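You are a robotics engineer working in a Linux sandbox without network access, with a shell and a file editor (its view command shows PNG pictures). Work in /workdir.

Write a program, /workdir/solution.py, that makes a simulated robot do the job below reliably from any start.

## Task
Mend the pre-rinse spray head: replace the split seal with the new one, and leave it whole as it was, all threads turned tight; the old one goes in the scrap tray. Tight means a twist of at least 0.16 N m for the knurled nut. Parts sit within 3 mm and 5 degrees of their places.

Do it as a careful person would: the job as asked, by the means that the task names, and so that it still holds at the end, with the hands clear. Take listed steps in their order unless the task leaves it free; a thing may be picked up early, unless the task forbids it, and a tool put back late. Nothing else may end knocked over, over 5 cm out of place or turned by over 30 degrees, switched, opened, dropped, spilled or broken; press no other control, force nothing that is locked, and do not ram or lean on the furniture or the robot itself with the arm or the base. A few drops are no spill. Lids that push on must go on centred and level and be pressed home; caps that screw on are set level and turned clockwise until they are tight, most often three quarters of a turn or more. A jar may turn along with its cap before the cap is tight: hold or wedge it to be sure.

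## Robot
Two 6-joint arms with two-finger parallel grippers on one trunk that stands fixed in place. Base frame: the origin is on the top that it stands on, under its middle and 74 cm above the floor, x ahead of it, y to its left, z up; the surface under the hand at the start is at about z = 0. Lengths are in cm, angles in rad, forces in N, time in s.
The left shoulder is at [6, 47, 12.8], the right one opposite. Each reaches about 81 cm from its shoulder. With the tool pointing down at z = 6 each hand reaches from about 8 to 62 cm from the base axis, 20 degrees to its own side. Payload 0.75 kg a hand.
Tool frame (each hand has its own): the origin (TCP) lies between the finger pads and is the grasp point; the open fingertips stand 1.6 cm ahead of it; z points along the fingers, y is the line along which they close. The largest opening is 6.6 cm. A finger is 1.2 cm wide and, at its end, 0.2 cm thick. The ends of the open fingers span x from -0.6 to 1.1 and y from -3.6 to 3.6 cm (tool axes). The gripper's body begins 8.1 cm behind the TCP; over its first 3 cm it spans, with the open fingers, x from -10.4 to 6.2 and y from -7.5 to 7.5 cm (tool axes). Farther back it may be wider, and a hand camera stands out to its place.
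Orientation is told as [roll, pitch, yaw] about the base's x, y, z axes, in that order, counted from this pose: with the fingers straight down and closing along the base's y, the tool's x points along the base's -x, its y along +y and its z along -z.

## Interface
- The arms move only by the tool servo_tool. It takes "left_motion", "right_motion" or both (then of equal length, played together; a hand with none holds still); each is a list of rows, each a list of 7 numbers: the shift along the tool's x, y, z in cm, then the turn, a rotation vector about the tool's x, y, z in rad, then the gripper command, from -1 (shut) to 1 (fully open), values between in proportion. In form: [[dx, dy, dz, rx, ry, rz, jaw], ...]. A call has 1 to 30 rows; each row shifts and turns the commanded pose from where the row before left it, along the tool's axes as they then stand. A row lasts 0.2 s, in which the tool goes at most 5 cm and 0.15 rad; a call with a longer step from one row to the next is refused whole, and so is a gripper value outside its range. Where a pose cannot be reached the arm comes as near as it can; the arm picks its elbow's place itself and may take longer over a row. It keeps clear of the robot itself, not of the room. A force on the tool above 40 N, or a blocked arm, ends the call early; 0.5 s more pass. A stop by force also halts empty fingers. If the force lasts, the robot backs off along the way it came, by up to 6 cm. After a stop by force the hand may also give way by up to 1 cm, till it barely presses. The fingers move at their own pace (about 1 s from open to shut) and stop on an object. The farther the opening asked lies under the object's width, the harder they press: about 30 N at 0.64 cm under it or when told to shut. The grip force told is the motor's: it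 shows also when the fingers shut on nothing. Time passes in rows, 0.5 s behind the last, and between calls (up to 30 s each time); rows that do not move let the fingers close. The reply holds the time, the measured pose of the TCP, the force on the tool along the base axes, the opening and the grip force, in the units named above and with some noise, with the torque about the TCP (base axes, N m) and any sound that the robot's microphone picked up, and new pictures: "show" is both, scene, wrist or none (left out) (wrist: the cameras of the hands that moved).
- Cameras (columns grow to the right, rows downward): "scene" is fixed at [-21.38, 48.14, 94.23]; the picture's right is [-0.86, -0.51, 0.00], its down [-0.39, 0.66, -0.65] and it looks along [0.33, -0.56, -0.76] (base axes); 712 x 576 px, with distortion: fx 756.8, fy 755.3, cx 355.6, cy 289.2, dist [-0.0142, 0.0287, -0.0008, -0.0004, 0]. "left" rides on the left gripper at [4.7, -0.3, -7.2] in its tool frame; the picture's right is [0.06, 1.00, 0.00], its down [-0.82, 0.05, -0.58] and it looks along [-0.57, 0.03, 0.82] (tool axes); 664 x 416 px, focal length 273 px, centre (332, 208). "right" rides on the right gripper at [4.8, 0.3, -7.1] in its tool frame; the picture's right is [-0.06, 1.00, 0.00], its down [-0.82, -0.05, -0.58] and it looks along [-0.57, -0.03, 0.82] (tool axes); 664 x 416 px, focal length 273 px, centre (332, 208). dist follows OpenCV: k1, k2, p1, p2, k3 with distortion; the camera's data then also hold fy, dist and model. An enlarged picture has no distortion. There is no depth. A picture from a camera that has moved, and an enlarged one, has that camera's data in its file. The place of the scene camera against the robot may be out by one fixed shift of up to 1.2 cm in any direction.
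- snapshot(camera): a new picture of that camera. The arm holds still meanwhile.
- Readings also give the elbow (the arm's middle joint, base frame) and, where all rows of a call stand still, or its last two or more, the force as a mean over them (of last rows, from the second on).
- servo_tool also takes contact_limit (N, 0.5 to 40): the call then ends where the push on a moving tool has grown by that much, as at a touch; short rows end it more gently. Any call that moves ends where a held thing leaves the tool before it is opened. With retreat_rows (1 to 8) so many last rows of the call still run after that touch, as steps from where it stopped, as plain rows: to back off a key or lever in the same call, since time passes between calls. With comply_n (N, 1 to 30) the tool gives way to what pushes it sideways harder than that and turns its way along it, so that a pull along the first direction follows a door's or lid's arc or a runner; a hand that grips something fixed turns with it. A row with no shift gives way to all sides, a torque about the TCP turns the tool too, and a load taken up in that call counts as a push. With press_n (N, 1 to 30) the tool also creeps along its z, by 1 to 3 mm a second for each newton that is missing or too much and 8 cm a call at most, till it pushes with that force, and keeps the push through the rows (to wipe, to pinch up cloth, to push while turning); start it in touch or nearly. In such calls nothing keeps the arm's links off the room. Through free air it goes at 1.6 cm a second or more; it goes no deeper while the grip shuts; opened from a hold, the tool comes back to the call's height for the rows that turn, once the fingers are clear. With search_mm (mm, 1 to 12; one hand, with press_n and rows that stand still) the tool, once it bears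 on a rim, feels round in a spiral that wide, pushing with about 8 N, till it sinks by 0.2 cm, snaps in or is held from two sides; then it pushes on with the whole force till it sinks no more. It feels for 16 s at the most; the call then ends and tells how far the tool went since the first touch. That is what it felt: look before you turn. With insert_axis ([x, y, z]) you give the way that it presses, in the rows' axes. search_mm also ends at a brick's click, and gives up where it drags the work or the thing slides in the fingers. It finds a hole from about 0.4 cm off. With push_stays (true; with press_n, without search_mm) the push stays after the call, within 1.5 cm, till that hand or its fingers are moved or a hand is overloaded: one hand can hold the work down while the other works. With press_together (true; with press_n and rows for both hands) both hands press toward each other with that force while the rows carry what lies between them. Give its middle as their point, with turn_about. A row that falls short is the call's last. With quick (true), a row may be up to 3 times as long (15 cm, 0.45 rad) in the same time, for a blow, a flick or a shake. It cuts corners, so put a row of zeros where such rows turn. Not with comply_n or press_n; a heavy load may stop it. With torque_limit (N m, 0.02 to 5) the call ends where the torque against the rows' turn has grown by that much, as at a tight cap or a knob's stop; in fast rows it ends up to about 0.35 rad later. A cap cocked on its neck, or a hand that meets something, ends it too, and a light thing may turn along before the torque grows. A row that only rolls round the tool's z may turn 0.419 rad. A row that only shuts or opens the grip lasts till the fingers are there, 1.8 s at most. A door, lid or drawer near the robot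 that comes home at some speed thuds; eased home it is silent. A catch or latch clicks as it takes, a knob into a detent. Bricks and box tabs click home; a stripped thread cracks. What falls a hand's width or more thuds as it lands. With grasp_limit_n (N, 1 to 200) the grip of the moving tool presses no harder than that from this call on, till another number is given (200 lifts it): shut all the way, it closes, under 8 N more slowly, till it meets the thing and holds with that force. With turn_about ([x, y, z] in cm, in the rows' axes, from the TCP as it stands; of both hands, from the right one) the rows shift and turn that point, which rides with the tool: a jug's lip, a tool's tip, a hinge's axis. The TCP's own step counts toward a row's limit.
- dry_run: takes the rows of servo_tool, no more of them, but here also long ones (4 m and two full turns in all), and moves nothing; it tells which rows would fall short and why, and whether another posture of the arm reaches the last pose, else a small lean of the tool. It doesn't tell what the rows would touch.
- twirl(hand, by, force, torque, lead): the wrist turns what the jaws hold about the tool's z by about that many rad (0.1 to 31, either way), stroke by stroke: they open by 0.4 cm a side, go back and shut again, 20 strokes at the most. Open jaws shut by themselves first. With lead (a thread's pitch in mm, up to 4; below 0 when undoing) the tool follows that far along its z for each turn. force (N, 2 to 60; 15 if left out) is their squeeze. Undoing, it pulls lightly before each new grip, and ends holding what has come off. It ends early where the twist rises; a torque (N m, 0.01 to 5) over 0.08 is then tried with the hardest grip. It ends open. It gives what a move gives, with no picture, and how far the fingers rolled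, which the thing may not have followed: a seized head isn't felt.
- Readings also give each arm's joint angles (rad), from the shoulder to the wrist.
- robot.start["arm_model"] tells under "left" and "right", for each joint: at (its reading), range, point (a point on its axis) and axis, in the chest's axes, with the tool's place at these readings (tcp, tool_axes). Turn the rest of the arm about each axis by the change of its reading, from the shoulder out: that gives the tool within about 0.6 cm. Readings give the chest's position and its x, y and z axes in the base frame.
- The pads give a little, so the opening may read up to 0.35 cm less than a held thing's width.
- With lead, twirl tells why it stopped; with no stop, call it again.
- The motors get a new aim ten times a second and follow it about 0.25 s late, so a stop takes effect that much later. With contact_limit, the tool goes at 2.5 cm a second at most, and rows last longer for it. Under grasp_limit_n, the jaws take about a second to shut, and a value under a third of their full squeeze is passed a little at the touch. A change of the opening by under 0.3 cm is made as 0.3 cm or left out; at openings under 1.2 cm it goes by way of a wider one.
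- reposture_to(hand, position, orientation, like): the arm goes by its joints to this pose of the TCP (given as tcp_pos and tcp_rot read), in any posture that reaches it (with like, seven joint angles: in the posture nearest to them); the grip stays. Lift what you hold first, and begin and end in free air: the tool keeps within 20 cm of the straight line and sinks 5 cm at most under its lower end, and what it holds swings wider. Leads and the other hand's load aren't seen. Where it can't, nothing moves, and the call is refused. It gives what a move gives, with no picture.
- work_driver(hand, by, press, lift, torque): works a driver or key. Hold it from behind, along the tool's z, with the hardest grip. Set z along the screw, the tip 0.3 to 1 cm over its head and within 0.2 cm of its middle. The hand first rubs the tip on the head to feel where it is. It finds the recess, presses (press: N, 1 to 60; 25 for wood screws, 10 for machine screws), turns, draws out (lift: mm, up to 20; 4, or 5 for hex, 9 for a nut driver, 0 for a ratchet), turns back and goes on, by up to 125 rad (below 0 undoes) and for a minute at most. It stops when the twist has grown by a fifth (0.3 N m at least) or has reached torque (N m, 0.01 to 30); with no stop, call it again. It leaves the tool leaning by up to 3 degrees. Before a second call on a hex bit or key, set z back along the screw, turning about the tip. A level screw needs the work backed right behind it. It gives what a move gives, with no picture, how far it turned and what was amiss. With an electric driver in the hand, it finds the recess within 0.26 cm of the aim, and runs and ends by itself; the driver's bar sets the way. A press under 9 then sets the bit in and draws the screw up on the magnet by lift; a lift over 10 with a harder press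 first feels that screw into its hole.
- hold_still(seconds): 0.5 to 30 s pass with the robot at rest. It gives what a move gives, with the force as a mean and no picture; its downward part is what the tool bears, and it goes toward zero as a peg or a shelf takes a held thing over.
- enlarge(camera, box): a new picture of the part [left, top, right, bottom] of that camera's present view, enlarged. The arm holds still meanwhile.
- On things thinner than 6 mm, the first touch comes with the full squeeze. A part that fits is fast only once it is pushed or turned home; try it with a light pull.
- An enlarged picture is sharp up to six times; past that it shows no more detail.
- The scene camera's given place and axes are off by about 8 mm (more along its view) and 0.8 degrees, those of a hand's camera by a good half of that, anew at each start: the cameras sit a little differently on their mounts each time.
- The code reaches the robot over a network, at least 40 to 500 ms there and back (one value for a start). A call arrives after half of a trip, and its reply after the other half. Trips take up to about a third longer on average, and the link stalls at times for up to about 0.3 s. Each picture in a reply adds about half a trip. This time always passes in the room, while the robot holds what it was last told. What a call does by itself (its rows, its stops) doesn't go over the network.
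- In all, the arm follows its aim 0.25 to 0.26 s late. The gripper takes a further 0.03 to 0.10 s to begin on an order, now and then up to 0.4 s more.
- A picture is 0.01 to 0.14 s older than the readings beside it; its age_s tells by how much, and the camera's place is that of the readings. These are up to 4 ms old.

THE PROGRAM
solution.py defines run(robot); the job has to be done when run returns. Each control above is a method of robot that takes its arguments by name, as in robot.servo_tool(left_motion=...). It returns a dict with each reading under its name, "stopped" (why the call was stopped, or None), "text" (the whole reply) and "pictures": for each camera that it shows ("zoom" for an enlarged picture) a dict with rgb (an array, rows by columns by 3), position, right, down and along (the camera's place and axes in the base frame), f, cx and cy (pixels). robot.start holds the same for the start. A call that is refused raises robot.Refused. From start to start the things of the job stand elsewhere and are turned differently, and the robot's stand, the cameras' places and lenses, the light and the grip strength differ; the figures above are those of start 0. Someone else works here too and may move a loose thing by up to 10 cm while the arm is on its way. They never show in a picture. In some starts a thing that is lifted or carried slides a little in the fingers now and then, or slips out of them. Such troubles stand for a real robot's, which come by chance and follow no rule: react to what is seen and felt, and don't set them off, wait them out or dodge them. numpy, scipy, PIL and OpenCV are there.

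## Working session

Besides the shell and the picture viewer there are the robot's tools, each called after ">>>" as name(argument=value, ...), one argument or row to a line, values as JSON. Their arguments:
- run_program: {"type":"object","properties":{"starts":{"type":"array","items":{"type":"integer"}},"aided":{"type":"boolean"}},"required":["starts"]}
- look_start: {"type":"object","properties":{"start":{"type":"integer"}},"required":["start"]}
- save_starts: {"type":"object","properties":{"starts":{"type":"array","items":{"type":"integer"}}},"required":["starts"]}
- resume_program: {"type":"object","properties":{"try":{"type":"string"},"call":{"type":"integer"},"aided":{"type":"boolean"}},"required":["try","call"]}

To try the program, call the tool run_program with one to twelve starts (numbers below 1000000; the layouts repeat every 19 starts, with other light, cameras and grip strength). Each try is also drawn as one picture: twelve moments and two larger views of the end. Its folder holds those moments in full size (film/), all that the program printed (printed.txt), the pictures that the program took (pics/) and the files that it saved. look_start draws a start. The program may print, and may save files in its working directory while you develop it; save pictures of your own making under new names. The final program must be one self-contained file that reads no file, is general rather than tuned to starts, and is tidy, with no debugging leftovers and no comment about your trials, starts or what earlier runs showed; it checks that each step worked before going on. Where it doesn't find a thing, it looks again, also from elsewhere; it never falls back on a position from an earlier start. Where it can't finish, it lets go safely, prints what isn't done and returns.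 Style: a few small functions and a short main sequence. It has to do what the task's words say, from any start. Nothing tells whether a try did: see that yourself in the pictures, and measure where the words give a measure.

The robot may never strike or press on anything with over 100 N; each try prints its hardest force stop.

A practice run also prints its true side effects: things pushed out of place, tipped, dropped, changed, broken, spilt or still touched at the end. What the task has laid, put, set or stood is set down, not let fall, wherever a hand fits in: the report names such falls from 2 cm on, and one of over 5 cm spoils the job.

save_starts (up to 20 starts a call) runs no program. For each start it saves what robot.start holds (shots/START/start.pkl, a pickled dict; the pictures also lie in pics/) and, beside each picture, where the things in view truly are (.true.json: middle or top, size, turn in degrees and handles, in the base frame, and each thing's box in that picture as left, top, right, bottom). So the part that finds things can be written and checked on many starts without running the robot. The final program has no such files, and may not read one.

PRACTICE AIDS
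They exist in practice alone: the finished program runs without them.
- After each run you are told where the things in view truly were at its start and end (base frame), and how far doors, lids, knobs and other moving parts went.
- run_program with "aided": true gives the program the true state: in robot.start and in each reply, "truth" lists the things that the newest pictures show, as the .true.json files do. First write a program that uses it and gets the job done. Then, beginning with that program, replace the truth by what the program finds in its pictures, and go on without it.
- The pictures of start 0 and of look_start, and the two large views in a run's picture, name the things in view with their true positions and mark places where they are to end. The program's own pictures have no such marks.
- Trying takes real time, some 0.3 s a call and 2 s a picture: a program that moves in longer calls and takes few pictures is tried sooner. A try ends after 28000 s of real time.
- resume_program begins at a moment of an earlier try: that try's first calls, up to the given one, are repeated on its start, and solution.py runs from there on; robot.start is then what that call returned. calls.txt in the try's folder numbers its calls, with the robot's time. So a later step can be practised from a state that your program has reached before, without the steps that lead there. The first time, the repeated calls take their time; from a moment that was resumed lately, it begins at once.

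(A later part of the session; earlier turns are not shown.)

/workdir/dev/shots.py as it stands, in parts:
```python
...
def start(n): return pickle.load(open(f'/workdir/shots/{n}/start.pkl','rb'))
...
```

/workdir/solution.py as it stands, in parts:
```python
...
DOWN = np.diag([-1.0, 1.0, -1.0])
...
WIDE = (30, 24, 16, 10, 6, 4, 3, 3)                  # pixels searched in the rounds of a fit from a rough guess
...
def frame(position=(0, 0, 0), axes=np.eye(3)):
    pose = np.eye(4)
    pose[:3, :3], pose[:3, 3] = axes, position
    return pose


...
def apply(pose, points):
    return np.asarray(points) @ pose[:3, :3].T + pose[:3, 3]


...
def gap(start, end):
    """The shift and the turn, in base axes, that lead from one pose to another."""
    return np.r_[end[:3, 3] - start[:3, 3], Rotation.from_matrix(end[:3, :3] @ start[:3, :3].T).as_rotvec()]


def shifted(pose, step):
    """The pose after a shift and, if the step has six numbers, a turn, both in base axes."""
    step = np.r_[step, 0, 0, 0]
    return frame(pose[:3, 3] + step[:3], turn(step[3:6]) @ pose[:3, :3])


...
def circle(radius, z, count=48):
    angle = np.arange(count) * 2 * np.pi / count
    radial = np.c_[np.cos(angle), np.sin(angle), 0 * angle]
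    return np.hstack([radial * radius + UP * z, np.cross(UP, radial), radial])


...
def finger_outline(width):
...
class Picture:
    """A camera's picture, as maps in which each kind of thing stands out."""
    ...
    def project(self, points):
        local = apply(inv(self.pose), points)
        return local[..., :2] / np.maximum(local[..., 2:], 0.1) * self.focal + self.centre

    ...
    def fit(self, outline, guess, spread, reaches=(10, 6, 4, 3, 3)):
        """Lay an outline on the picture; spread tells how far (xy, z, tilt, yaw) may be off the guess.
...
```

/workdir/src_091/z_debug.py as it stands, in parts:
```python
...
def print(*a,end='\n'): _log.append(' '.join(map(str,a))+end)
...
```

>>> run_program(
  starts=[232,233,234,235,236,237,238,239,240,241,242,243],
  aided=false,
)

```text
start 232: the program ran to its end; ended at 848 s after 753 calls; force stops 0; side effects: none; picture: runs/093_start232/film.png
truly, at the start (base frame, cm): new seal middle [30.7, -15.0, 0.5], turned 177.0 degrees; spray face middle [22.5, 7.0, 8.4], turned -90.0 degrees; bumper ring middle [22.5, 7.0, 7.7], turned -90.0 degrees; knurled nut middle [22.5, 7.0, 9.9], turned -90.0 degrees; spray scrap top [27.4, 20.9, 0.4], turned -109.0 degrees; scrap tray middle [27.4, 20.9, 1.3], turned -109.0 degrees; leaflet middle [55.2, -4.4, 13.3], turned -99.0 degrees
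truly, at the end (base frame, cm): spray face middle [22.5, 7.0, 8.4], turned -95.0 degrees; bumper ring middle [22.5, 7.0, 7.7], turned -90.0 degrees; knurled nut middle [22.5, 7.0, 9.9], turned 102.0 degrees; split seal middle [27.2, 21.0, 0.9], turned -89.0 degrees; spray scrap top [27.4, 20.9, 0.4], turned -109.0 degrees; scrap tray middle [27.4, 20.9, 1.3], turned -109.0 degrees; tap spares box middle [61.5, -39.0, 5.0], turned -95.0 degrees
The spray head is mended.

start 233: the program ran to its end; ended at 987 s after 745 calls; force stops 0; side effects: none; picture: runs/093_start233/film.png
truly, at the start (base frame, cm): new seal middle [11.9, -28.9, 0.5], turned 62.0 degrees; spray face middle [12.5, -8.0, 8.4], turned -90.0 degrees; bumper ring middle [12.5, -8.0, 7.7], turned -90.0 degrees; knurled nut middle [12.5, -8.0, 9.9], turned -90.0 degrees; spray scrap top [15.2, 8.3, 0.4], turned -104.0 degrees; tap spares box middle [51.5, -54.0, 5.0], turned -95.0 degrees
truly, at the end (base frame, cm): spray face middle [12.5, -8.0, 8.4], turned -84.0 degrees; bumper ring middle [12.5, -8.0, 7.7], turned -90.0 degrees; knurled nut middle [12.5, -8.0, 9.9], turned 91.0 degrees; split seal middle [15.2, 8.4, 0.9], turned -103.0 degrees; spray scrap top [15.2, 8.3, 0.4], turned -104.0 degrees; tap spares box middle [51.5, -54.0, 5.0], turned -95.0 degrees
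Again, since the knurled nut slipped out of the fingers.
The spray head is mended.

start 234: the program ran to its end; ended at 980 s after 704 calls; force stops 0; side effects: none; picture: runs/093_start234/film.png
truly, at the start (base frame, cm): new seal middle [5.5, -11.7, 0.5], turned 90.0 degrees; spray face middle [12.5, 2.0, 8.4], turned -90.0 degrees; bumper ring middle [12.5, 2.0, 7.7], turned -90.0 degrees; knurled nut middle [12.5, 2.0, 9.9], turned -90.0 degrees; spray scrap top [6.4, 22.8, 0.4], turned -96.0 degrees; tap spares box middle [51.5, -44.0, 5.0], turned -95.0 degrees; scrap tray middle [6.4, 22.8, 1.3], turned -96.0 degrees; leaflet middle [44.4, -4.4, 13.3], turned -80.0 degrees
truly, at the end (base frame, cm): spray face middle [12.5, 1.9, 8.4], turned -93.0 degrees; bumper ring middle [12.5, 2.0, 7.7], turned -105.0 degrees; knurled nut middle [12.5, 2.0, 9.9], turned 105.0 degrees; split seal middle [6.5, 22.7, 0.9], turned -92.0 degrees; spray scrap top [6.4, 22.8, 0.4], turned -96.0 degrees; tap spares box middle [51.5, -44.0, 5.0], turned -95.0 degrees; scrap tray middle [6.4, 22.8, 1.3], turned -96.0 degrees
Again, since the spray face is no longer under the hand.
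The spray head is mended.

start 235: the program ran to its end; ended at 1101 s after 692 calls; force stops 0; side effects: none; picture: runs/093_start235/film.png
truly, at the start (base frame, cm): new seal middle [10.6, -21.4, 0.5], turned -161.0 degrees; spray face middle [22.5, 2.0, 8.4], turned -90.0 degrees; bumper ring middle [22.5, 2.0, 7.7], turned -90.0 degrees; knurled nut middle [22.5, 2.0, 9.9], turned -90.0 degrees; spray scrap top [14.6, 22.5, 0.4], turned -87.0 degrees; scrap tray middle [14.6, 22.5, 1.3], turned -87.0 degrees; leaflet middle [57.9, -2.9, 13.3], turned -96.0 degrees
truly, at the end (base frame, cm): spray face middle [22.5, 2.0, 8.4], turned -95.0 degrees; bumper ring middle [22.5, 2.0, 7.7], turned -91.0 degrees; knurled nut middle [22.5, 2.0, 9.9], turned 88.0 degrees; split seal middle [14.4, 22.6, 0.9], turned -101.0 degrees; spray scrap top [14.6, 22.5, 0.4], turned -87.0 degrees; scrap tray middle [14.6, 22.5, 1.3], turned -87.0 degrees; tap spares box middle [61.5, -44.0, 5.0], turned -95.0 degrees
The spray head is mended.

start 236: the program ran to its end; ended at 1030 s after 759 calls; force stops 0; side effects: none; picture: runs/093_start236/film.png
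truly, at the start (base frame, cm): new seal middle [29.5, -17.4, 0.5], turned 41.0 degrees; spray face middle [27.5, -8.0, 8.4], turned -90.0 degrees; bumper ring middle [27.5, -8.0, 7.7], turned -90.0 degrees; knurled nut middle [27.5, -8.0, 9.9], turned -90.0 degrees; spray scrap top [35.7, 22.9, 0.4], turned -97.0 degrees; scrap tray middle [35.7, 22.9, 1.3], turned -97.0 degrees; leaflet middle [66.7, 0.0, 13.3], turned -93.0 degrees
truly, at the end (base frame, cm): spray face middle [27.5, -8.1, 8.4], turned -95.0 degrees; bumper ring middle [27.5, -8.0, 7.7], turned -88.0 degrees; knurled nut middle [27.5, -8.0, 9.9], turned 76.0 degrees; split seal middle [35.5, 23.1, 0.9], turned -86.0 degrees; spray scrap top [35.7, 22.9, 0.4], turned -97.0 degrees; scrap tray middle [35.7, 22.9, 1.3], turned -97.0 degrees
The spray head is mended.

start 237: the program ran to its end; ended at 1129 s after 766 calls; force stops 0; side effects: none; picture: runs/093_start237/film.png
truly, at the start (base frame, cm): new seal middle [30.3, -14.0, 0.5], turned 179.0 degrees; spray face middle [27.5, -3.0, 8.4], turned -90.0 degrees; bumper ring middle [27.5, -3.0, 7.7], turned -90.0 degrees; knurled nut middle [27.5, -3.0, 9.9], turned -90.0 degrees; spray scrap top [18.2, 11.6, 0.4], turned -53.0 degrees; leaflet middle [58.4, 5.7, 13.3], turned -102.0 degrees; scrap tray middle [18.2, 11.6, 1.3], turned -53.0 degrees
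truly, at the end (base frame, cm): spray face middle [27.5, -3.1, 8.4], turned -91.0 degrees; bumper ring middle [27.5, -3.0, 7.7], turned -90.0 degrees; knurled nut middle [27.5, -3.0, 9.9], turned 51.0 degrees; split seal middle [18.1, 11.6, 0.9], turned -47.0 degrees; spray scrap top [18.2, 11.6, 0.4], turned -53.0 degrees
Again, since the split seal is no longer under the hand.
The spray head is mended.

start 238: the program ran to its end; ended at 1029 s after 762 calls; force stops 0; side effects: none; picture: runs/093_start238/film.png
truly, at the start (base frame, cm): new seal middle [15.8, -15.7, 0.5], turned -110.0 degrees; spray face middle [22.5, -13.0, 8.4], turned -90.0 degrees; bumper ring middle [22.5, -13.0, 7.7], turned -90.0 degrees; knurled nut middle [22.5, -13.0, 9.9], turned -90.0 degrees; spray scrap top [16.1, 6.0, 0.4], turned -91.0 degrees; leaflet middle [48.2, -1.4, 13.3], turned -72.0 degrees; tap spares box middle [61.5, -59.0, 5.0], turned -95.0 degrees
truly, at the end (base frame, cm): spray face middle [22.5, -13.0, 8.4], turned -90.0 degrees; bumper ring middle [22.5, -13.0, 7.7], turned -89.0 degrees; knurled nut middle [22.5, -13.0, 9.9], turned 103.0 degrees; split seal middle [16.0, 5.9, 0.9], turned -82.0 degrees; spray scrap top [16.1, 6.0, 0.4], turned -91.0 degrees; tap spares box middle [61.5, -59.0, 5.0], turned -95.0 degrees
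The spray head is mended.

start 239: the program ran to its end; ended at 912 s after 706 calls; force stops 0; side effects: none; picture: runs/093_start239/film.png
truly, at the start (base frame, cm): new seal middle [23.6, -19.6, 0.5], turned -61.0 degrees; spray face middle [12.5, -3.0, 8.4], turned -90.0 degrees; bumper ring middle [12.5, -3.0, 7.7], turned -90.0 degrees; knurled nut middle [12.5, -3.0, 9.9], turned -90.0 degrees; spray scrap top [7.9, 26.0, 0.4], turned -105.0 degrees; leaflet middle [51.1, -8.9, 13.3], turned -93.0 degrees; scrap tray middle [7.9, 26.0, 1.3], turned -105.0 degrees
truly, at the end (base frame, cm): spray face middle [12.5, -3.0, 8.4], turned -94.0 degrees; bumper ring middle [12.5, -3.0, 7.7], turned -90.0 degrees; knurled nut middle [12.5, -3.0, 9.9], turned 94.0 degrees; split seal middle [7.8, 26.0, 0.9], turned -79.0 degrees; spray scrap top [7.9, 26.0, 0.4], turned -105.0 degrees; tap spares box middle [51.5, -49.0, 5.0], turned -95.0 degrees; scrap tray middle [7.9, 26.0, 1.3], turned -105.0 degrees
The spray head is mended.

start 240: the program ran to its end; ended at 959 s after 745 calls; force stops 0; side effects: none; picture: runs/093_start240/film.png
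truly, at the start (base frame, cm): new seal middle [20.1, -10.7, 0.5], turned -40.0 degrees; spray face middle [27.5, -13.0, 8.4], turned -90.0 degrees; bumper ring middle [27.5, -13.0, 7.7], turned -90.0 degrees; knurled nut middle [27.5, -13.0, 9.9], turned -90.0 degrees; spray scrap top [24.1, 15.1, 0.4], turned -77.0 degrees; scrap tray middle [24.1, 15.1, 1.3], turned -77.0 degrees; leaflet middle [60.9, -7.3, 13.3], turned -96.0 degrees
truly, at the end (base frame, cm): spray face middle [27.5, -13.0, 8.4], turned -93.0 degrees; bumper ring middle [27.5, -13.0, 7.7], turned -89.0 degrees; knurled nut middle [27.5, -13.0, 9.9], turned 101.0 degrees; split seal middle [24.0, 15.0, 0.9], turned -87.0 degrees; spray scrap top [24.1, 15.1, 0.4], turned -77.0 degrees; scrap tray middle [24.1, 15.1, 1.3], turned -77.0 degrees
Again, since the place for the split seal isn't free.
The spray head is mended.

start 241: the program ran to its end; ended at 1082 s after 731 calls; force stops 0; side effects: none; picture: runs/093_start241/film.png
truly, at the start (base frame, cm): new seal middle [13.5, -11.2, 0.5], turned -158.0 degrees; spray face middle [32.5, -8.0, 8.4], turned -90.0 degrees; bumper ring middle [32.5, -8.0, 7.7], turned -90.0 degrees; knurled nut middle [32.5, -8.0, 9.9], turned -90.0 degrees; spray scrap top [22.9, 5.4, 0.4], turned -120.0 degrees; scrap tray middle [22.9, 5.4, 1.3], turned -120.0 degrees; leaflet middle [59.5, -14.4, 13.3], turned -107.0 degrees
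truly, at the end (base frame, cm): spray face middle [32.5, -8.0, 8.4], turned -106.0 degrees; bumper ring middle [32.5, -8.0, 7.7], turned -94.0 degrees; knurled nut middle [32.5, -8.0, 9.9], turned 74.0 degrees; split seal middle [22.7, 5.6, 0.9], turned -16.0 degrees; spray scrap top [22.9, 5.4, 0.4], turned -120.0 degrees
The spray head is mended.

start 242: the program ran to its end; ended at 726 s after 479 calls; force stops 0; side effects: none; picture: runs/093_start242/film.png
truly, at the start (base frame, cm): new seal middle [12.6, -9.2, 0.5], turned 152.0 degrees; spray face middle [22.5, 2.0, 8.4], turned -90.0 degrees; bumper ring middle [22.5, 2.0, 7.7], turned -90.0 degrees; knurled nut middle [22.5, 2.0, 9.9], turned -90.0 degrees; spray scrap top [19.7, 31.0, 0.4], turned -116.0 degrees; scrap tray middle [19.7, 31.0, 1.3], turned -116.0 degrees; leaflet middle [56.7, 3.6, 13.3], turned -87.0 degrees; tap spares box middle [61.5, -44.0, 5.0], turned -95.0 degrees
truly, at the end (base frame, cm): new seal middle [12.6, -9.2, 0.5], turned 152.0 degrees; spray face middle [15.3, 15.5, 0.5], turned -90.0 degrees; bumper ring middle [27.2, 16.9, 1.7], turned -89.0 degrees; knurled nut middle [21.0, 15.7, 1.1], turned 148.0 degrees; split seal middle [19.6, 31.0, 0.9], turned -90.0 degrees; spray scrap top [19.7, 31.0, 0.4], turned -116.0 degrees; scrap tray middle [19.7, 31.0, 1.3], turned -116.0 degrees; tap spares box middle [61.5, -44.0, 5.0], turned -95.0 degrees
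The right camera's place is taken as given.
Again, since the fingers shut to 0.0 cm, not on the new seal.
Again, since the fingers shut to 0.0 cm, not on the new seal.
Again, since the new seal is no longer under the hand.
Again, since the fingers shut to 0.0 cm, not on the new seal.
Again, since the new seal is no longer under the hand.
Again, since the new seal wasn't where it was last seen.
Again, since the new seal wasn't where it was last seen.
Again, since the new seal is no longer under the hand.
Again, since the new seal wasn't where it was last seen.
Again, since the new seal wasn't where it was last seen.
Again, since the new seal wasn't where it was last seen.
Again, since the new seal wasn't where it was last seen.
Stopped, since the same step went amiss again and again. Not done: fit the new seal, fit the spray face, fit the bumper ring, fit and tighten the nut, check the work.

start 243: the program ran to its end; ended at 976 s after 743 calls; force stops 0; side effects: none; picture: runs/093_start243/film.png
truly, at the start (base frame, cm): new seal middle [12.0, -19.2, 0.5], turned -101.0 degrees; spray face middle [17.5, -8.0, 8.4], turned -90.0 degrees; bumper ring middle [17.5, -8.0, 7.7], turned -90.0 degrees; knurled nut middle [17.5, -8.0, 9.9], turned -90.0 degrees; spray scrap top [24.5, 8.8, 0.4], turned -62.0 degrees; scrap tray middle [24.5, 8.8, 1.3], turned -62.0 degrees; leaflet middle [52.5, -15.8, 13.3], turned -105.0 degrees; tap spares box middle [56.5, -54.0, 5.0], turned -95.0 degrees
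truly, at the end (base frame, cm): spray face middle [17.5, -8.0, 8.4], turned -108.0 degrees; bumper ring middle [17.5, -8.0, 7.7], turned -89.0 degrees; knurled nut middle [17.5, -8.0, 9.9], turned 43.0 degrees; split seal middle [24.5, 8.7, 0.9], turned -105.0 degrees; spray scrap top [24.5, 8.8, 0.4], turned -62.0 degrees; tap spares box middle [56.5, -54.0, 5.0], turned -95.0 degrees
The spray head is mended.
```

```bash
cd /workdir && ls runs/093_start242/pics | head -20; head -30 runs/093_start242/calls.txt | cut -c1-200; ls dev; cat dev/mk
```

```text
000_left.json
000_left.png
000_right.json
000_right.png
000_scene.json
000_scene.png
002_left.json
002_left.png
005_right.json
005_right.png
007_right.json
007_right.png
009_right.json
009_right.png
012_scene.json
012_scene.png
016_right.json
016_right.png
018_right.json
018_right.png
1 2.6 s servo_tool
2 3.6 s servo_tool
3 5.0 s servo_tool
4 6.0 s servo_tool
5 7.4 s servo_tool
6 8.5 s servo_tool
7 9.9 s servo_tool
8 10.9 s servo_tool
9 12.4 s servo_tool
10 12.7 s snapshot
11 17.2 s servo_tool
12 18.3 s servo_tool
13 19.5 s servo_tool
14 21.1 s servo_tool
15 22.1 s servo_tool
16 23.5 s servo_tool
17 27.9 s servo_tool
18 29.2 s servo_tool
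19 33.2 s servo_tool
20 34.4 s servo_tool
21 35.4 s servo_tool
22 36.8 s servo_tool
23 37.8 s servo_tool
24 42.6 s servo_tool
25 43.6 s servo_tool
26 44.6 s servo_tool
27 45.8 s servo_tool
28 46.9 s servo_tool
29 48.7 s servo_tool
30 49.8 s servo_tool
b1.py
b2.py
b3.py
c1.py
core.py
e1.py
e2.py
e3.py
ed.py
edit1.py
f1.py
f10.py
f11.py
f12.py
f13.py
f14.py
f15.py
f16.py
f17.py
f18.py
f19.py
f2.py
f20.py
f21.py
f3.py
f4.py
f5.py
f6.py
f7.py
f8.py
f9.py
faces.pkl
fit0.py
flip.py
g1.py
g2.py
geo.py
h1.py
handeye.pkl
inj.py
k1.py
lag.py
lib0.py
m1.py
mk
n1.py
n2.py
n3.py
n4.py
off.py
p1.py
plot.py
pr
q1.py
q2.py
r1.pkl
r1.py
r2.py
s1.py
s2.py
s3.py
s4.py
sheet.py
sheet0.png
sheet1.png
sheet2.png
sheet3.png
shots.py
sum.py
t.png
t1.png
t_112.py
t_117.py
t_43.py
t_82.py
t_87.py
t_g.py
t_n.py
t_p.py
tg
tile.py
tp
tr
util.py
v1.py
v2.py
x1.py
#!/bin/bash
cd /workdir; cat src/a_geometry.py src/b_pictures.py src/c_arm.py src/d_bench.py > solution.py
[ "$1" = final ] || cat src/z_debug.py >> solution.py
[ -n "$1" ] && [ "$1" != final ] && cat "$1" >> solution.py
python3 -c "import ast;ast.parse(open('/workdir/solution.py').read())"; wc -l solution.py
```

View /workdir/runs/093_start242/film.png

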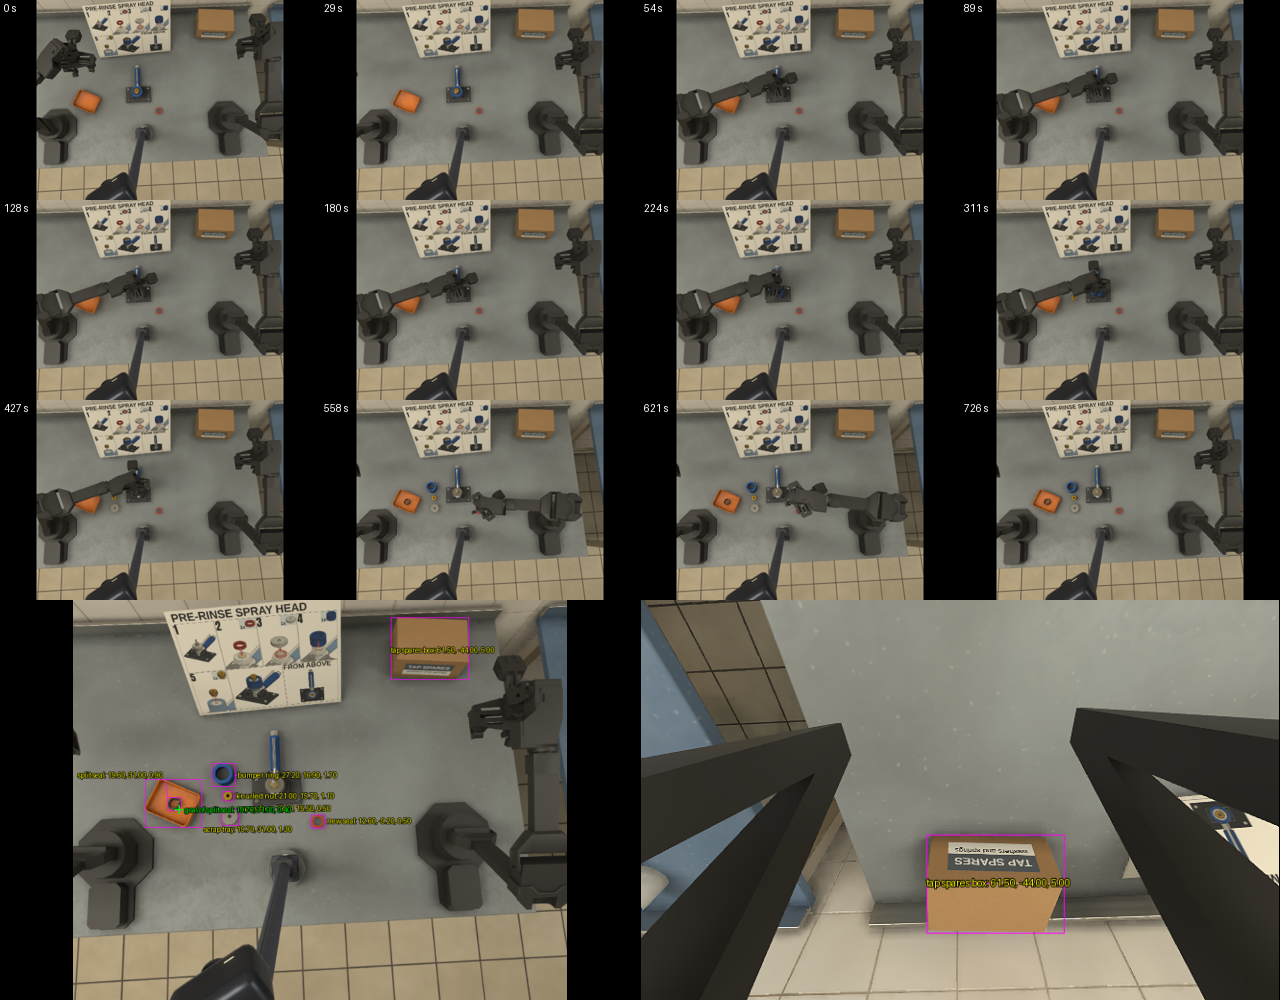

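```bash
cd /workdir && cat runs/093_start242/pics/005_right.json; cat > dev/cal1.py <<'E'
import sys,json,cv2,numpy as np
sys.path.insert(0,'/workdir')
from solution import *
from PIL import Image
def load(p):
    d=json.load(open(p+'.json')); d['rgb']=np.array(Image.open(p+'.png').convert('RGB')); return d
ims=[np.array(Image.open(f'runs/093_start242/pics/{n}.png').convert('RGB')) for n in ('005_right','007_right','009_right','002_left')]
Image.fromarray(np.vstack([np.hstack(ims[:2]),np.hstack(ims[2:])])).save('dev/t.png')
E
python3 dev/cal1.py
```

```text
{"position": [23.2, -46.7, 35.14], "right": [0.0597, 0.9982, -0.0005], "down": [0.8186, -0.0487, 0.5723], "along": [0.5712, -0.0346, -0.82], "f": 272.7, "cx": 332.0, "cy": 208.0, "age_s": 0.051}
```

View /workdir/dev/t.png

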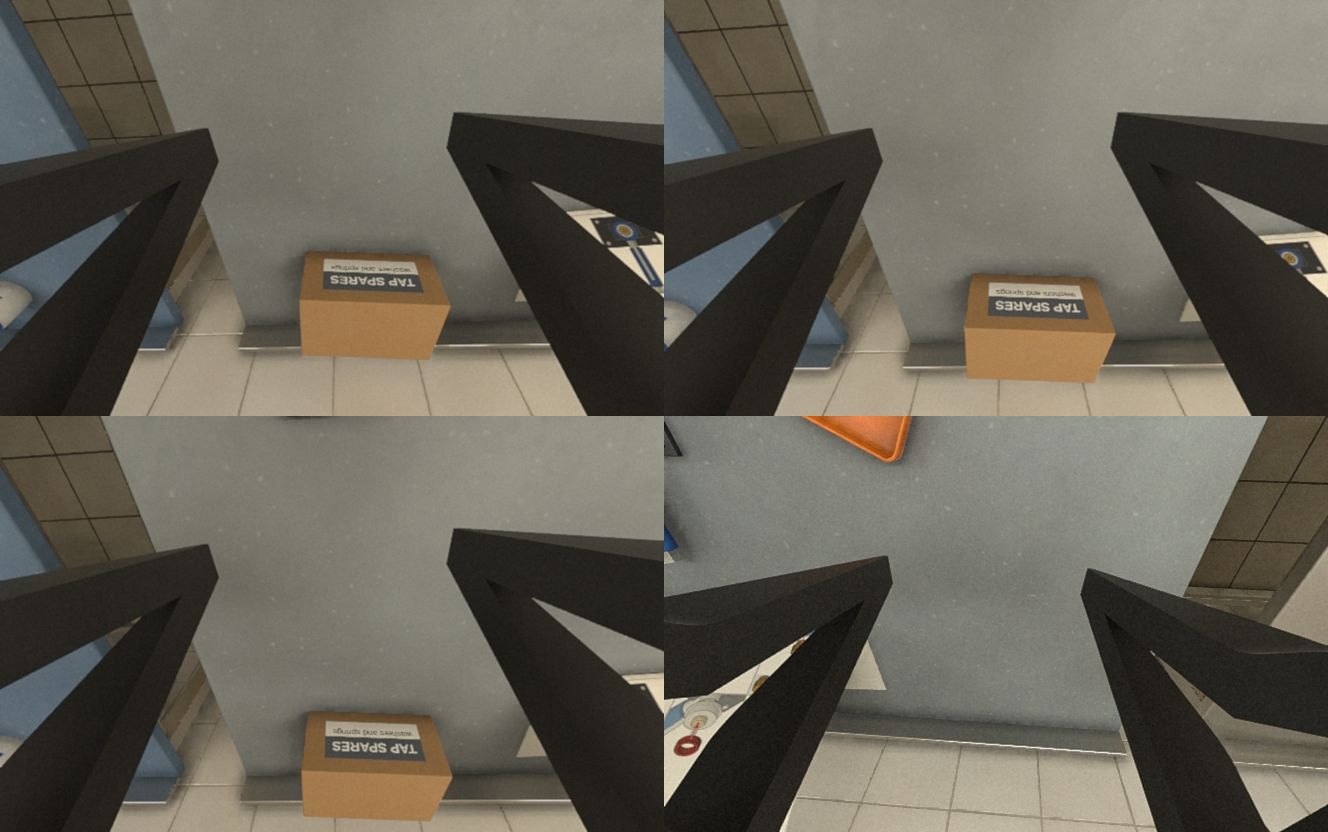

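>>> save_starts(
  starts=[242],
)

```text
shots/242: start.pkl, pics/000_scene.true.json, pics/000_right.true.json, pics/000_left.true.json
```

```bash
cd /workdir && cat > dev/cal2.py <<'E'
import sys,json,cv2,pickle,glob,numpy as np
sys.path.insert(0,'/workdir')
from solution import *
from PIL import Image
np.set_printoptions(precision=3,suppress=True,linewidth=160)
st=pickle.load(open('shots/242/start.pkl','rb'))
side='right'
def mount_of(st,side):
    axes = Rotation.from_euler("xyz", st[side + "_tcp_rot"]).as_matrix() @ DOWN
    read = frame(st[side + "_tcp_pos"], axes)
    return inv(read)@Picture(st['pictures'][side]).pose
m=mount_of(st,side); print(m, st[side+'_grip_width'])
def load(p):
    d=json.load(open(p+'.json')); d['rgb']=np.array(Image.open(p+'.png').convert('RGB')); return d
pic=Picture(load('runs/093_start242/pics/005_right')); pic.pose=m
w=6.59
out=[]
for g in [(0,0,0),(0,0,-1),(0,0,1),(1,0,0),(-1,0,0),(0.6,0,-0.8),(-.6,0,.8)]:
    tool,match=pic.fit(lambda eye: finger_outline(w), frame(g), (0.5,0.5,0.004,0.008), WIDE)
    print(g,gap(np.eye(4),tool),match)
    out.append(tool)
im=pic.rgb.astype(np.uint8).copy()
for tool,c in ((np.eye(4),(255,0,0)),(out[0],(255,255,0)),(out[5],(0,255,0))):
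    for p in pic.project(apply(tool,finger_outline(w)[0][1][:,:3])): cv2.circle(im,(int(p[0]),int(p[1])),1,c,-1)
Image.fromarray(im).resize((1328,832)).save('dev/t.png')
E
python3 dev/cal2.py
```

```text
[[-0.061 -0.816 -0.575  4.81 ]
 [ 0.998 -0.05  -0.035  0.29 ]
 [-0.    -0.576  0.818 -7.167]
 [ 0.     0.     0.     1.   ]] 6.59
(0, 0, 0) [ 1.286 -0.395 -0.492  0.002  0.001 -0.001] 0.4117647058823529
(0, 0, -1) [ 0.309 -0.888 -1.795  0.001  0.    -0.001] 0.3235294117647059
(0, 0, 1) [ 1.251 -0.451 -0.361  0.003  0.001 -0.003] 0.39705882352941174
(1, 0, 0) [ 1.727  0.067 -1.447  0.     0.001 -0.   ] 0.9558823529411765
(-1, 0, 0) [-0.31  -1.145 -0.243  0.     0.     0.001] 0.10294117647058823
(0.6, 0, -0.8) [ 1.727  0.067 -1.448  0.     0.001 -0.   ] 0.9558823529411765
(-0.6, 0, 0.8) [-0.385 -1.141 -0.008  0.001  0.    -0.001] 0.10294117647058823
```

View /workdir/dev/t.png

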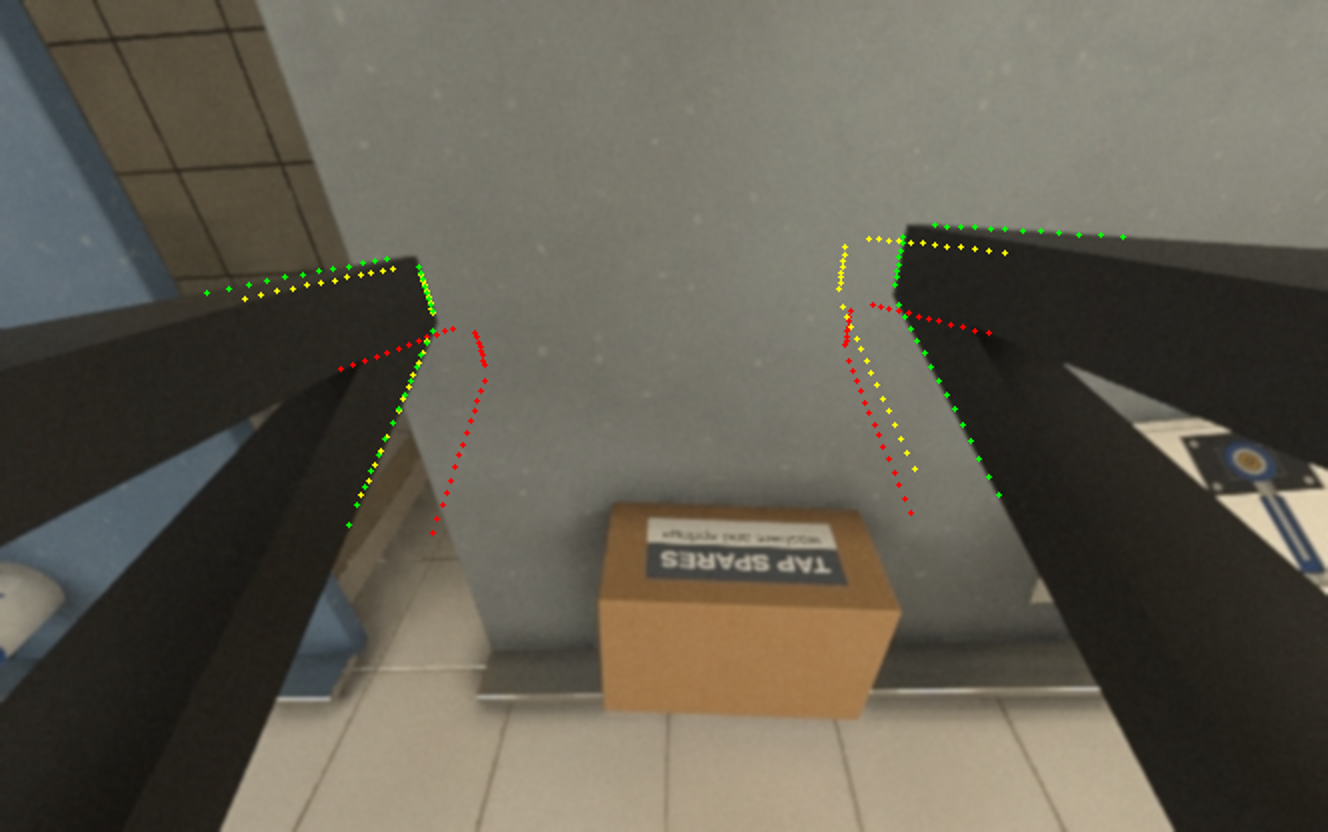

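```bash
cd /workdir && cat > dev/cal3.py <<'E'
import sys,json,cv2,pickle,glob,time,os,numpy as np
sys.path.insert(0,'/workdir')
from solution import *
from PIL import Image
from multiprocessing import Pool
np.set_printoptions(precision=2,suppress=True,linewidth=160)
def load(p):
    d=json.load(open(p+'.json')); d['rgb']=np.array(Image.open(p+'.png').convert('RGB')); return d
NOM={'left':None,'right':None}
def mount_of(st,side):
    axes = Rotation.from_euler("xyz", st[side + "_tcp_rot"]).as_matrix() @ DOWN
    read = frame(st[side + "_tcp_pos"], axes)
    return inv(read)@Picture(st['pictures'][side]).pose
def job(f):
    st=pickle.load(open(f,'rb')); res=[]
    for side in ('left','right'):
        pic=Picture(st['pictures'][side]); pic.pose=mount_of(st,side); w=st[side+'_grip_width']
        t=time.process_time()
        fits=[pic.fit(lambda eye: finger_outline(w), frame(g), (0.5,0.5,0.004,0.008), WIDE) for g in product((0,-1.2,1.2),repeat=3)]
        t=time.process_time()-t
        best=max(fits,key=lambda e:e[1])
        good=[e for e in fits if e[1]>0.7]
        spread=max([norm(e[0][:3,3]-best[0][:3,3]) for e in good] or [0])
        res.append((f,side,best[0][:3,3],best[1],fits[0][1],norm(fits[0][0][:3,3]-best[0][:3,3]),len(good),spread,t))
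    return res
if __name__=='__main__':
    fs=sorted(glob.glob('shots/*/start.pkl'))
    R=[r for rs in Pool(os.cpu_count()).map(job,fs) for r in rs]
    print(len(R),'offset sd',np.std([r[2] for r in R],axis=0),'max',max(norm(r[2]) for r in R),'time',np.mean([r[8] for r in R]))
    print('min best',min(r[3] for r in R),'min n good',min(r[6] for r in R))
    for r in sorted(R,key=lambda r:-r[5])[:6]: print(r)
    print()
    for r in sorted(R,key=lambda r:-r[7])[:6]: print(r)
    print()
    for r in sorted(R,key=lambda r:-norm(r[2]))[:6]: print(r)
E
OMP_NUM_THREADS=1 python3 dev/cal3.py
```

```text
40 offset sd [0.48 0.27 0.58] max 2.252809340636337 time 0.2299781759
min best 0.8823529411764706 min n good 5
('shots/242/start.pkl', 'right', array([ 1.73,  0.07, -1.45]), np.float64(0.9705882352941176), np.float64(0.3235294117647059), np.float64(1.8913179179212554), 5, np.float64(0.00241336937913362), 0.22990089000000014)
('shots/0/start.pkl', 'left', array([ 0.38, -0.01,  0.36]), np.float64(1.0), np.float64(1.0), np.float64(0.0), 20, np.float64(1.1510506823857491), 0.23423143999999999)
('shots/0/start.pkl', 'right', array([ 0.65,  0.03, -1.19]), np.float64(1.0), np.float64(1.0), np.float64(0.0), 7, np.float64(0.001819246919867321), 0.22601599999999994)
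('shots/1/start.pkl', 'left', array([ 0.15, -0.01,  0.66]), np.float64(0.9411764705882353), np.float64(0.9411764705882353), np.float64(0.0), 13, np.float64(1.079924458687621), 0.22325609000000002)
('shots/1/start.pkl', 'right', array([0.47, 0.53, 0.18]), np.float64(0.8823529411764706), np.float64(0.8823529411764706), np.float64(0.0), 11, np.float64(1.0976091542688846), 0.22596929999999993)
('shots/10/start.pkl', 'left', array([-0.44,  0.15,  0.53]), np.float64(1.0), np.float64(1.0), np.float64(0.0), 16, np.float64(1.1673323556677502), 0.23095042900000018)

('shots/5/start.pkl', 'left', array([ 0.27,  0.57, -0.07]), np.float64(1.0), np.float64(1.0), np.float64(0.0), 17, np.float64(1.9481732158777312), 0.2278522500000002)
('shots/18/start.pkl', 'left', array([0.14, 0.25, 0.36]), np.float64(1.0), np.float64(1.0), np.float64(0.0), 11, np.float64(1.2190661372050464), 0.23536275000000018)
('shots/4/start.pkl', 'right', array([ 0.61, -0.2 ,  0.09]), np.float64(0.9852941176470589), np.float64(0.9852941176470589), np.float64(0.0), 10, np.float64(1.2133658852441942), 0.23605593000000002)
('shots/10/start.pkl', 'right', array([-0.44, -0.25,  0.55]), np.float64(0.9705882352941176), np.float64(0.9705882352941176), np.float64(0.0), 18, np.float64(1.2067459840592285), 0.22485197999999995)
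('shots/17/start.pkl', 'right', array([-0.06, -0.07,  0.3 ]), np.float64(0.9705882352941176), np.float64(0.9705882352941176), np.float64(0.0), 17, np.float64(1.197507916373715), 0.23244370000000014)
('shots/10/start.pkl', 'left', array([-0.44,  0.15,  0.53]), np.float64(1.0), np.float64(1.0), np.float64(0.0), 16, np.float64(1.1673323556677502), 0.23095042900000018)

('shots/242/start.pkl', 'right', array([ 1.73,  0.07, -1.45]), np.float64(0.9705882352941176), np.float64(0.3235294117647059), np.float64(1.8913179179212554), 5, np.float64(0.00241336937913362), 0.22990089000000014)
('shots/2/start.pkl', 'right', array([ 1.25,  0.08, -1.09]), np.float64(1.0), np.float64(1.0), np.float64(0.0), 13, np.float64(0.0032632924349356852), 0.22801457999999997)
('shots/0/start.pkl', 'right', array([ 0.65,  0.03, -1.19]), np.float64(1.0), np.float64(1.0), np.float64(0.0), 7, np.float64(0.001819246919867321), 0.22601599999999994)
('shots/9/start.pkl', 'left', array([-0.43,  0.35,  1.12]), np.float64(1.0), np.float64(1.0), np.float64(0.0), 14, np.float64(0.9809404443782441), 0.22306601000000015)
('shots/14/start.pkl', 'right', array([ 0.83, -0.1 , -0.88]), np.float64(0.9852941176470589), np.float64(0.9852941176470589), np.float64(0.0), 11, np.float64(0.0036612184208473747), 0.2301310900000002)
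('shots/15/start.pkl', 'right', array([ 0.73,  0.2 , -0.72]), np.float64(0.9705882352941176), np.float64(0.9705882352941176), np.float64(0.0), 7, np.float64(0.0030915075609071214), 0.22847026999999986)
```

```bash
cd /workdir && cat > dev/cal4.py <<'E'
import sys,json,cv2,pickle,glob,time,os,re,numpy as np
sys.path.insert(0,'/workdir'); sys.path.insert(0,'/workdir/dev')
from solution import *
from PIL import Image
from multiprocessing import Pool
from cal3 import load,mount_of
st0=pickle.load(open('shots/0/start.pkl','rb'))
NOM={s:mount_of(st0,s) for s in ('left','right')}
def multi(pic,w=6.59):
    fits=[pic.fit(lambda eye: finger_outline(w), frame(g), (0.5,0.5,0.004,0.008), WIDE) for g in product((0,-1.2,1.2),repeat=3)]
    return fits
def job(a):
    f,side=a
    pic=Picture(load(f)); pic.pose=NOM[side]
    fits=multi(pic); best=max(fits,key=lambda e:e[1])
    false=max([e[1] for e in fits if norm(e[0][:3,3]-best[0][:3,3])>0.15] or [0])
    near=max([norm(e[0][:3,3]-best[0][:3,3]) for e in fits if e[1]>=best[1]-0.03])
    # synthetic: a given place that is 2.5 to 3 cm off along the view and up to 1 cm across
    rng=np.random.default_rng(abs(hash(f))%2**31); true=inv(best[0])@NOM[side]
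    e=true[:3,:3]@np.r_[rng.uniform(-1,1,2),rng.choice([-1,1])*rng.uniform(2.3,3)]
    pic.pose=shifted(true,e); b2=max(multi(pic),key=lambda e:e[1])
    err=norm((inv(b2[0])@pic.pose)[:3,3]-true[:3,3])
    return (f,best[0][:3,3],best[1],fits[0][1],norm(fits[0][0][:3,3]-best[0][:3,3]),false,near,b2[1],err)
if __name__=='__main__':
    jobs={}
    for d in sorted(glob.glob('runs/*_start*')):
        n=int(d.split('start')[1])
        for side in ('left','right'):
            ps=sorted(p for p in glob.glob(f'{d}/pics/00[1-9]_{side}.png'))
            if ps and int(d[5:8])>=40: jobs.setdefault((n,side),(ps[0][:-4],side))
    R=Pool(os.cpu_count()).map(job,list(jobs.values()))
    off=np.array([r[1] for r in R]); print(len(R),'mean',off.mean(0),'sd',off.std(0),'largest',np.sort(norm(off,axis=1))[-6:])
    print('best match',np.sort([r[2] for r in R])[:10])
    print('false match',np.sort([r[5] for r in R])[-10:], 'least margin',np.sort([r[2]-r[5] for r in R])[:10])
    print('near',np.sort([r[6] for r in R])[-10:])
    print('single start wrong:',[(r[0],round(r[3],2),round(r[4],2)) for r in R if r[4]>0.1])
    print('synthetic wrong:',sum(r[8]>0.1 for r in R),[(round(r[7],2),round(r[8],2)) for r in R if r[8]>0.1][:20])
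E
OMP_NUM_THREADS=1 python3 dev/cal4.py
```

```text
506 mean [ 0.06 -0.03 -0.03] sd [0.4  0.29 0.46] largest [1.33 1.35 1.41 1.41 1.53 2.25]
best match [0.87 0.88 0.91 0.91 0.93 0.94 0.94 0.94 0.94 0.96]
false match [0.88 0.88 0.88 0.88 0.88 0.88 0.88 0.9  0.9  0.96] least margin [0.01 0.04 0.04 0.06 0.1  0.1  0.1  0.1  0.1  0.12]
near [0.01 0.01 0.01 0.01 0.01 0.02 0.02 0.02 0.07 1.22]
single start wrong: [('runs/093_start242/pics/005_right', np.float64(0.31), np.float64(2.24))]
synthetic wrong: 2 [(np.float64(0.87), np.float64(1.25)), (np.float64(0.78), np.float64(1.14))]
```

```bash
cd /workdir && cat > dev/cal5.py <<'E'
import sys; sys.path.insert(0,'/workdir/dev')
from cal4 import *
def job2(a):
    f,side=a
    pic=Picture(load(f)); pic.pose=NOM[side]
    fits=multi(pic); best=max(fits,key=lambda e:e[1])
    fl=[e for e in fits if norm(e[0][:3,3]-best[0][:3,3])>0.15]
    false=max(fl,key=lambda e:e[1])
    return f,side,best,false
if __name__=='__main__':
    jobs={}
    for d in sorted(glob.glob('runs/*_start*')):
        n=int(d.split('start')[1])
        for side in ('left','right'):
            ps=sorted(p for p in glob.glob(f'{d}/pics/00[1-9]_{side}.png'))
            if ps and int(d[5:8])>=40: jobs.setdefault((n,side),(ps[0][:-4],side))
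    R=Pool(os.cpu_count()).map(job2,list(jobs.values()))
    R.sort(key=lambda r:r[2][1]-r[3][1]); ims=[]
    for f,side,best,false in R[:4]:
        print(f,best[0][:3,3].round(2),best[1],false[0][:3,3].round(2),false[1])
        pic=Picture(load(f)); pic.pose=NOM[side]
        im=cv2.resize(np.clip(255*(pic.rgb/255)**0.6,0,255).astype(np.uint8),None,fx=2,fy=2)
        for tool,c in ((best[0],(0,255,0)),(false[0],(255,0,0))):
            for p in pic.project(apply(tool,finger_outline(6.59)[0][1][:,:3])): cv2.circle(im,(int(2*p[0]+1),int(2*p[1]+1)),1,c,-1)
        ims.append(im[200:600,250:1050])
    Image.fromarray(np.vstack([np.hstack(ims[:2]),np.hstack(ims[2:])])).save('dev/t.png')
E
OMP_NUM_THREADS=1 python3 dev/cal5.py
```

```text
runs/080_start172/pics/004_right [ 0.82  0.06 -0.32] 0.8676470588235294 [ 1.14 -0.31 -1.44] 0.8529411764705882
runs/040_start37/pics/005_left [ 0.08  0.5  -0.07] 1.0 [-0.32  0.2   1.04] 0.9558823529411765
runs/063_start132/pics/003_left [-0.02  0.11  0.02] 0.9411764705882353 [-0.29 -0.13  0.79] 0.8970588235294118
runs/092_start221/pics/003_left [-0.27 -0.34  0.44] 0.9264705882352942 [ 0.06 -0.   -0.52] 0.8676470588235294
```

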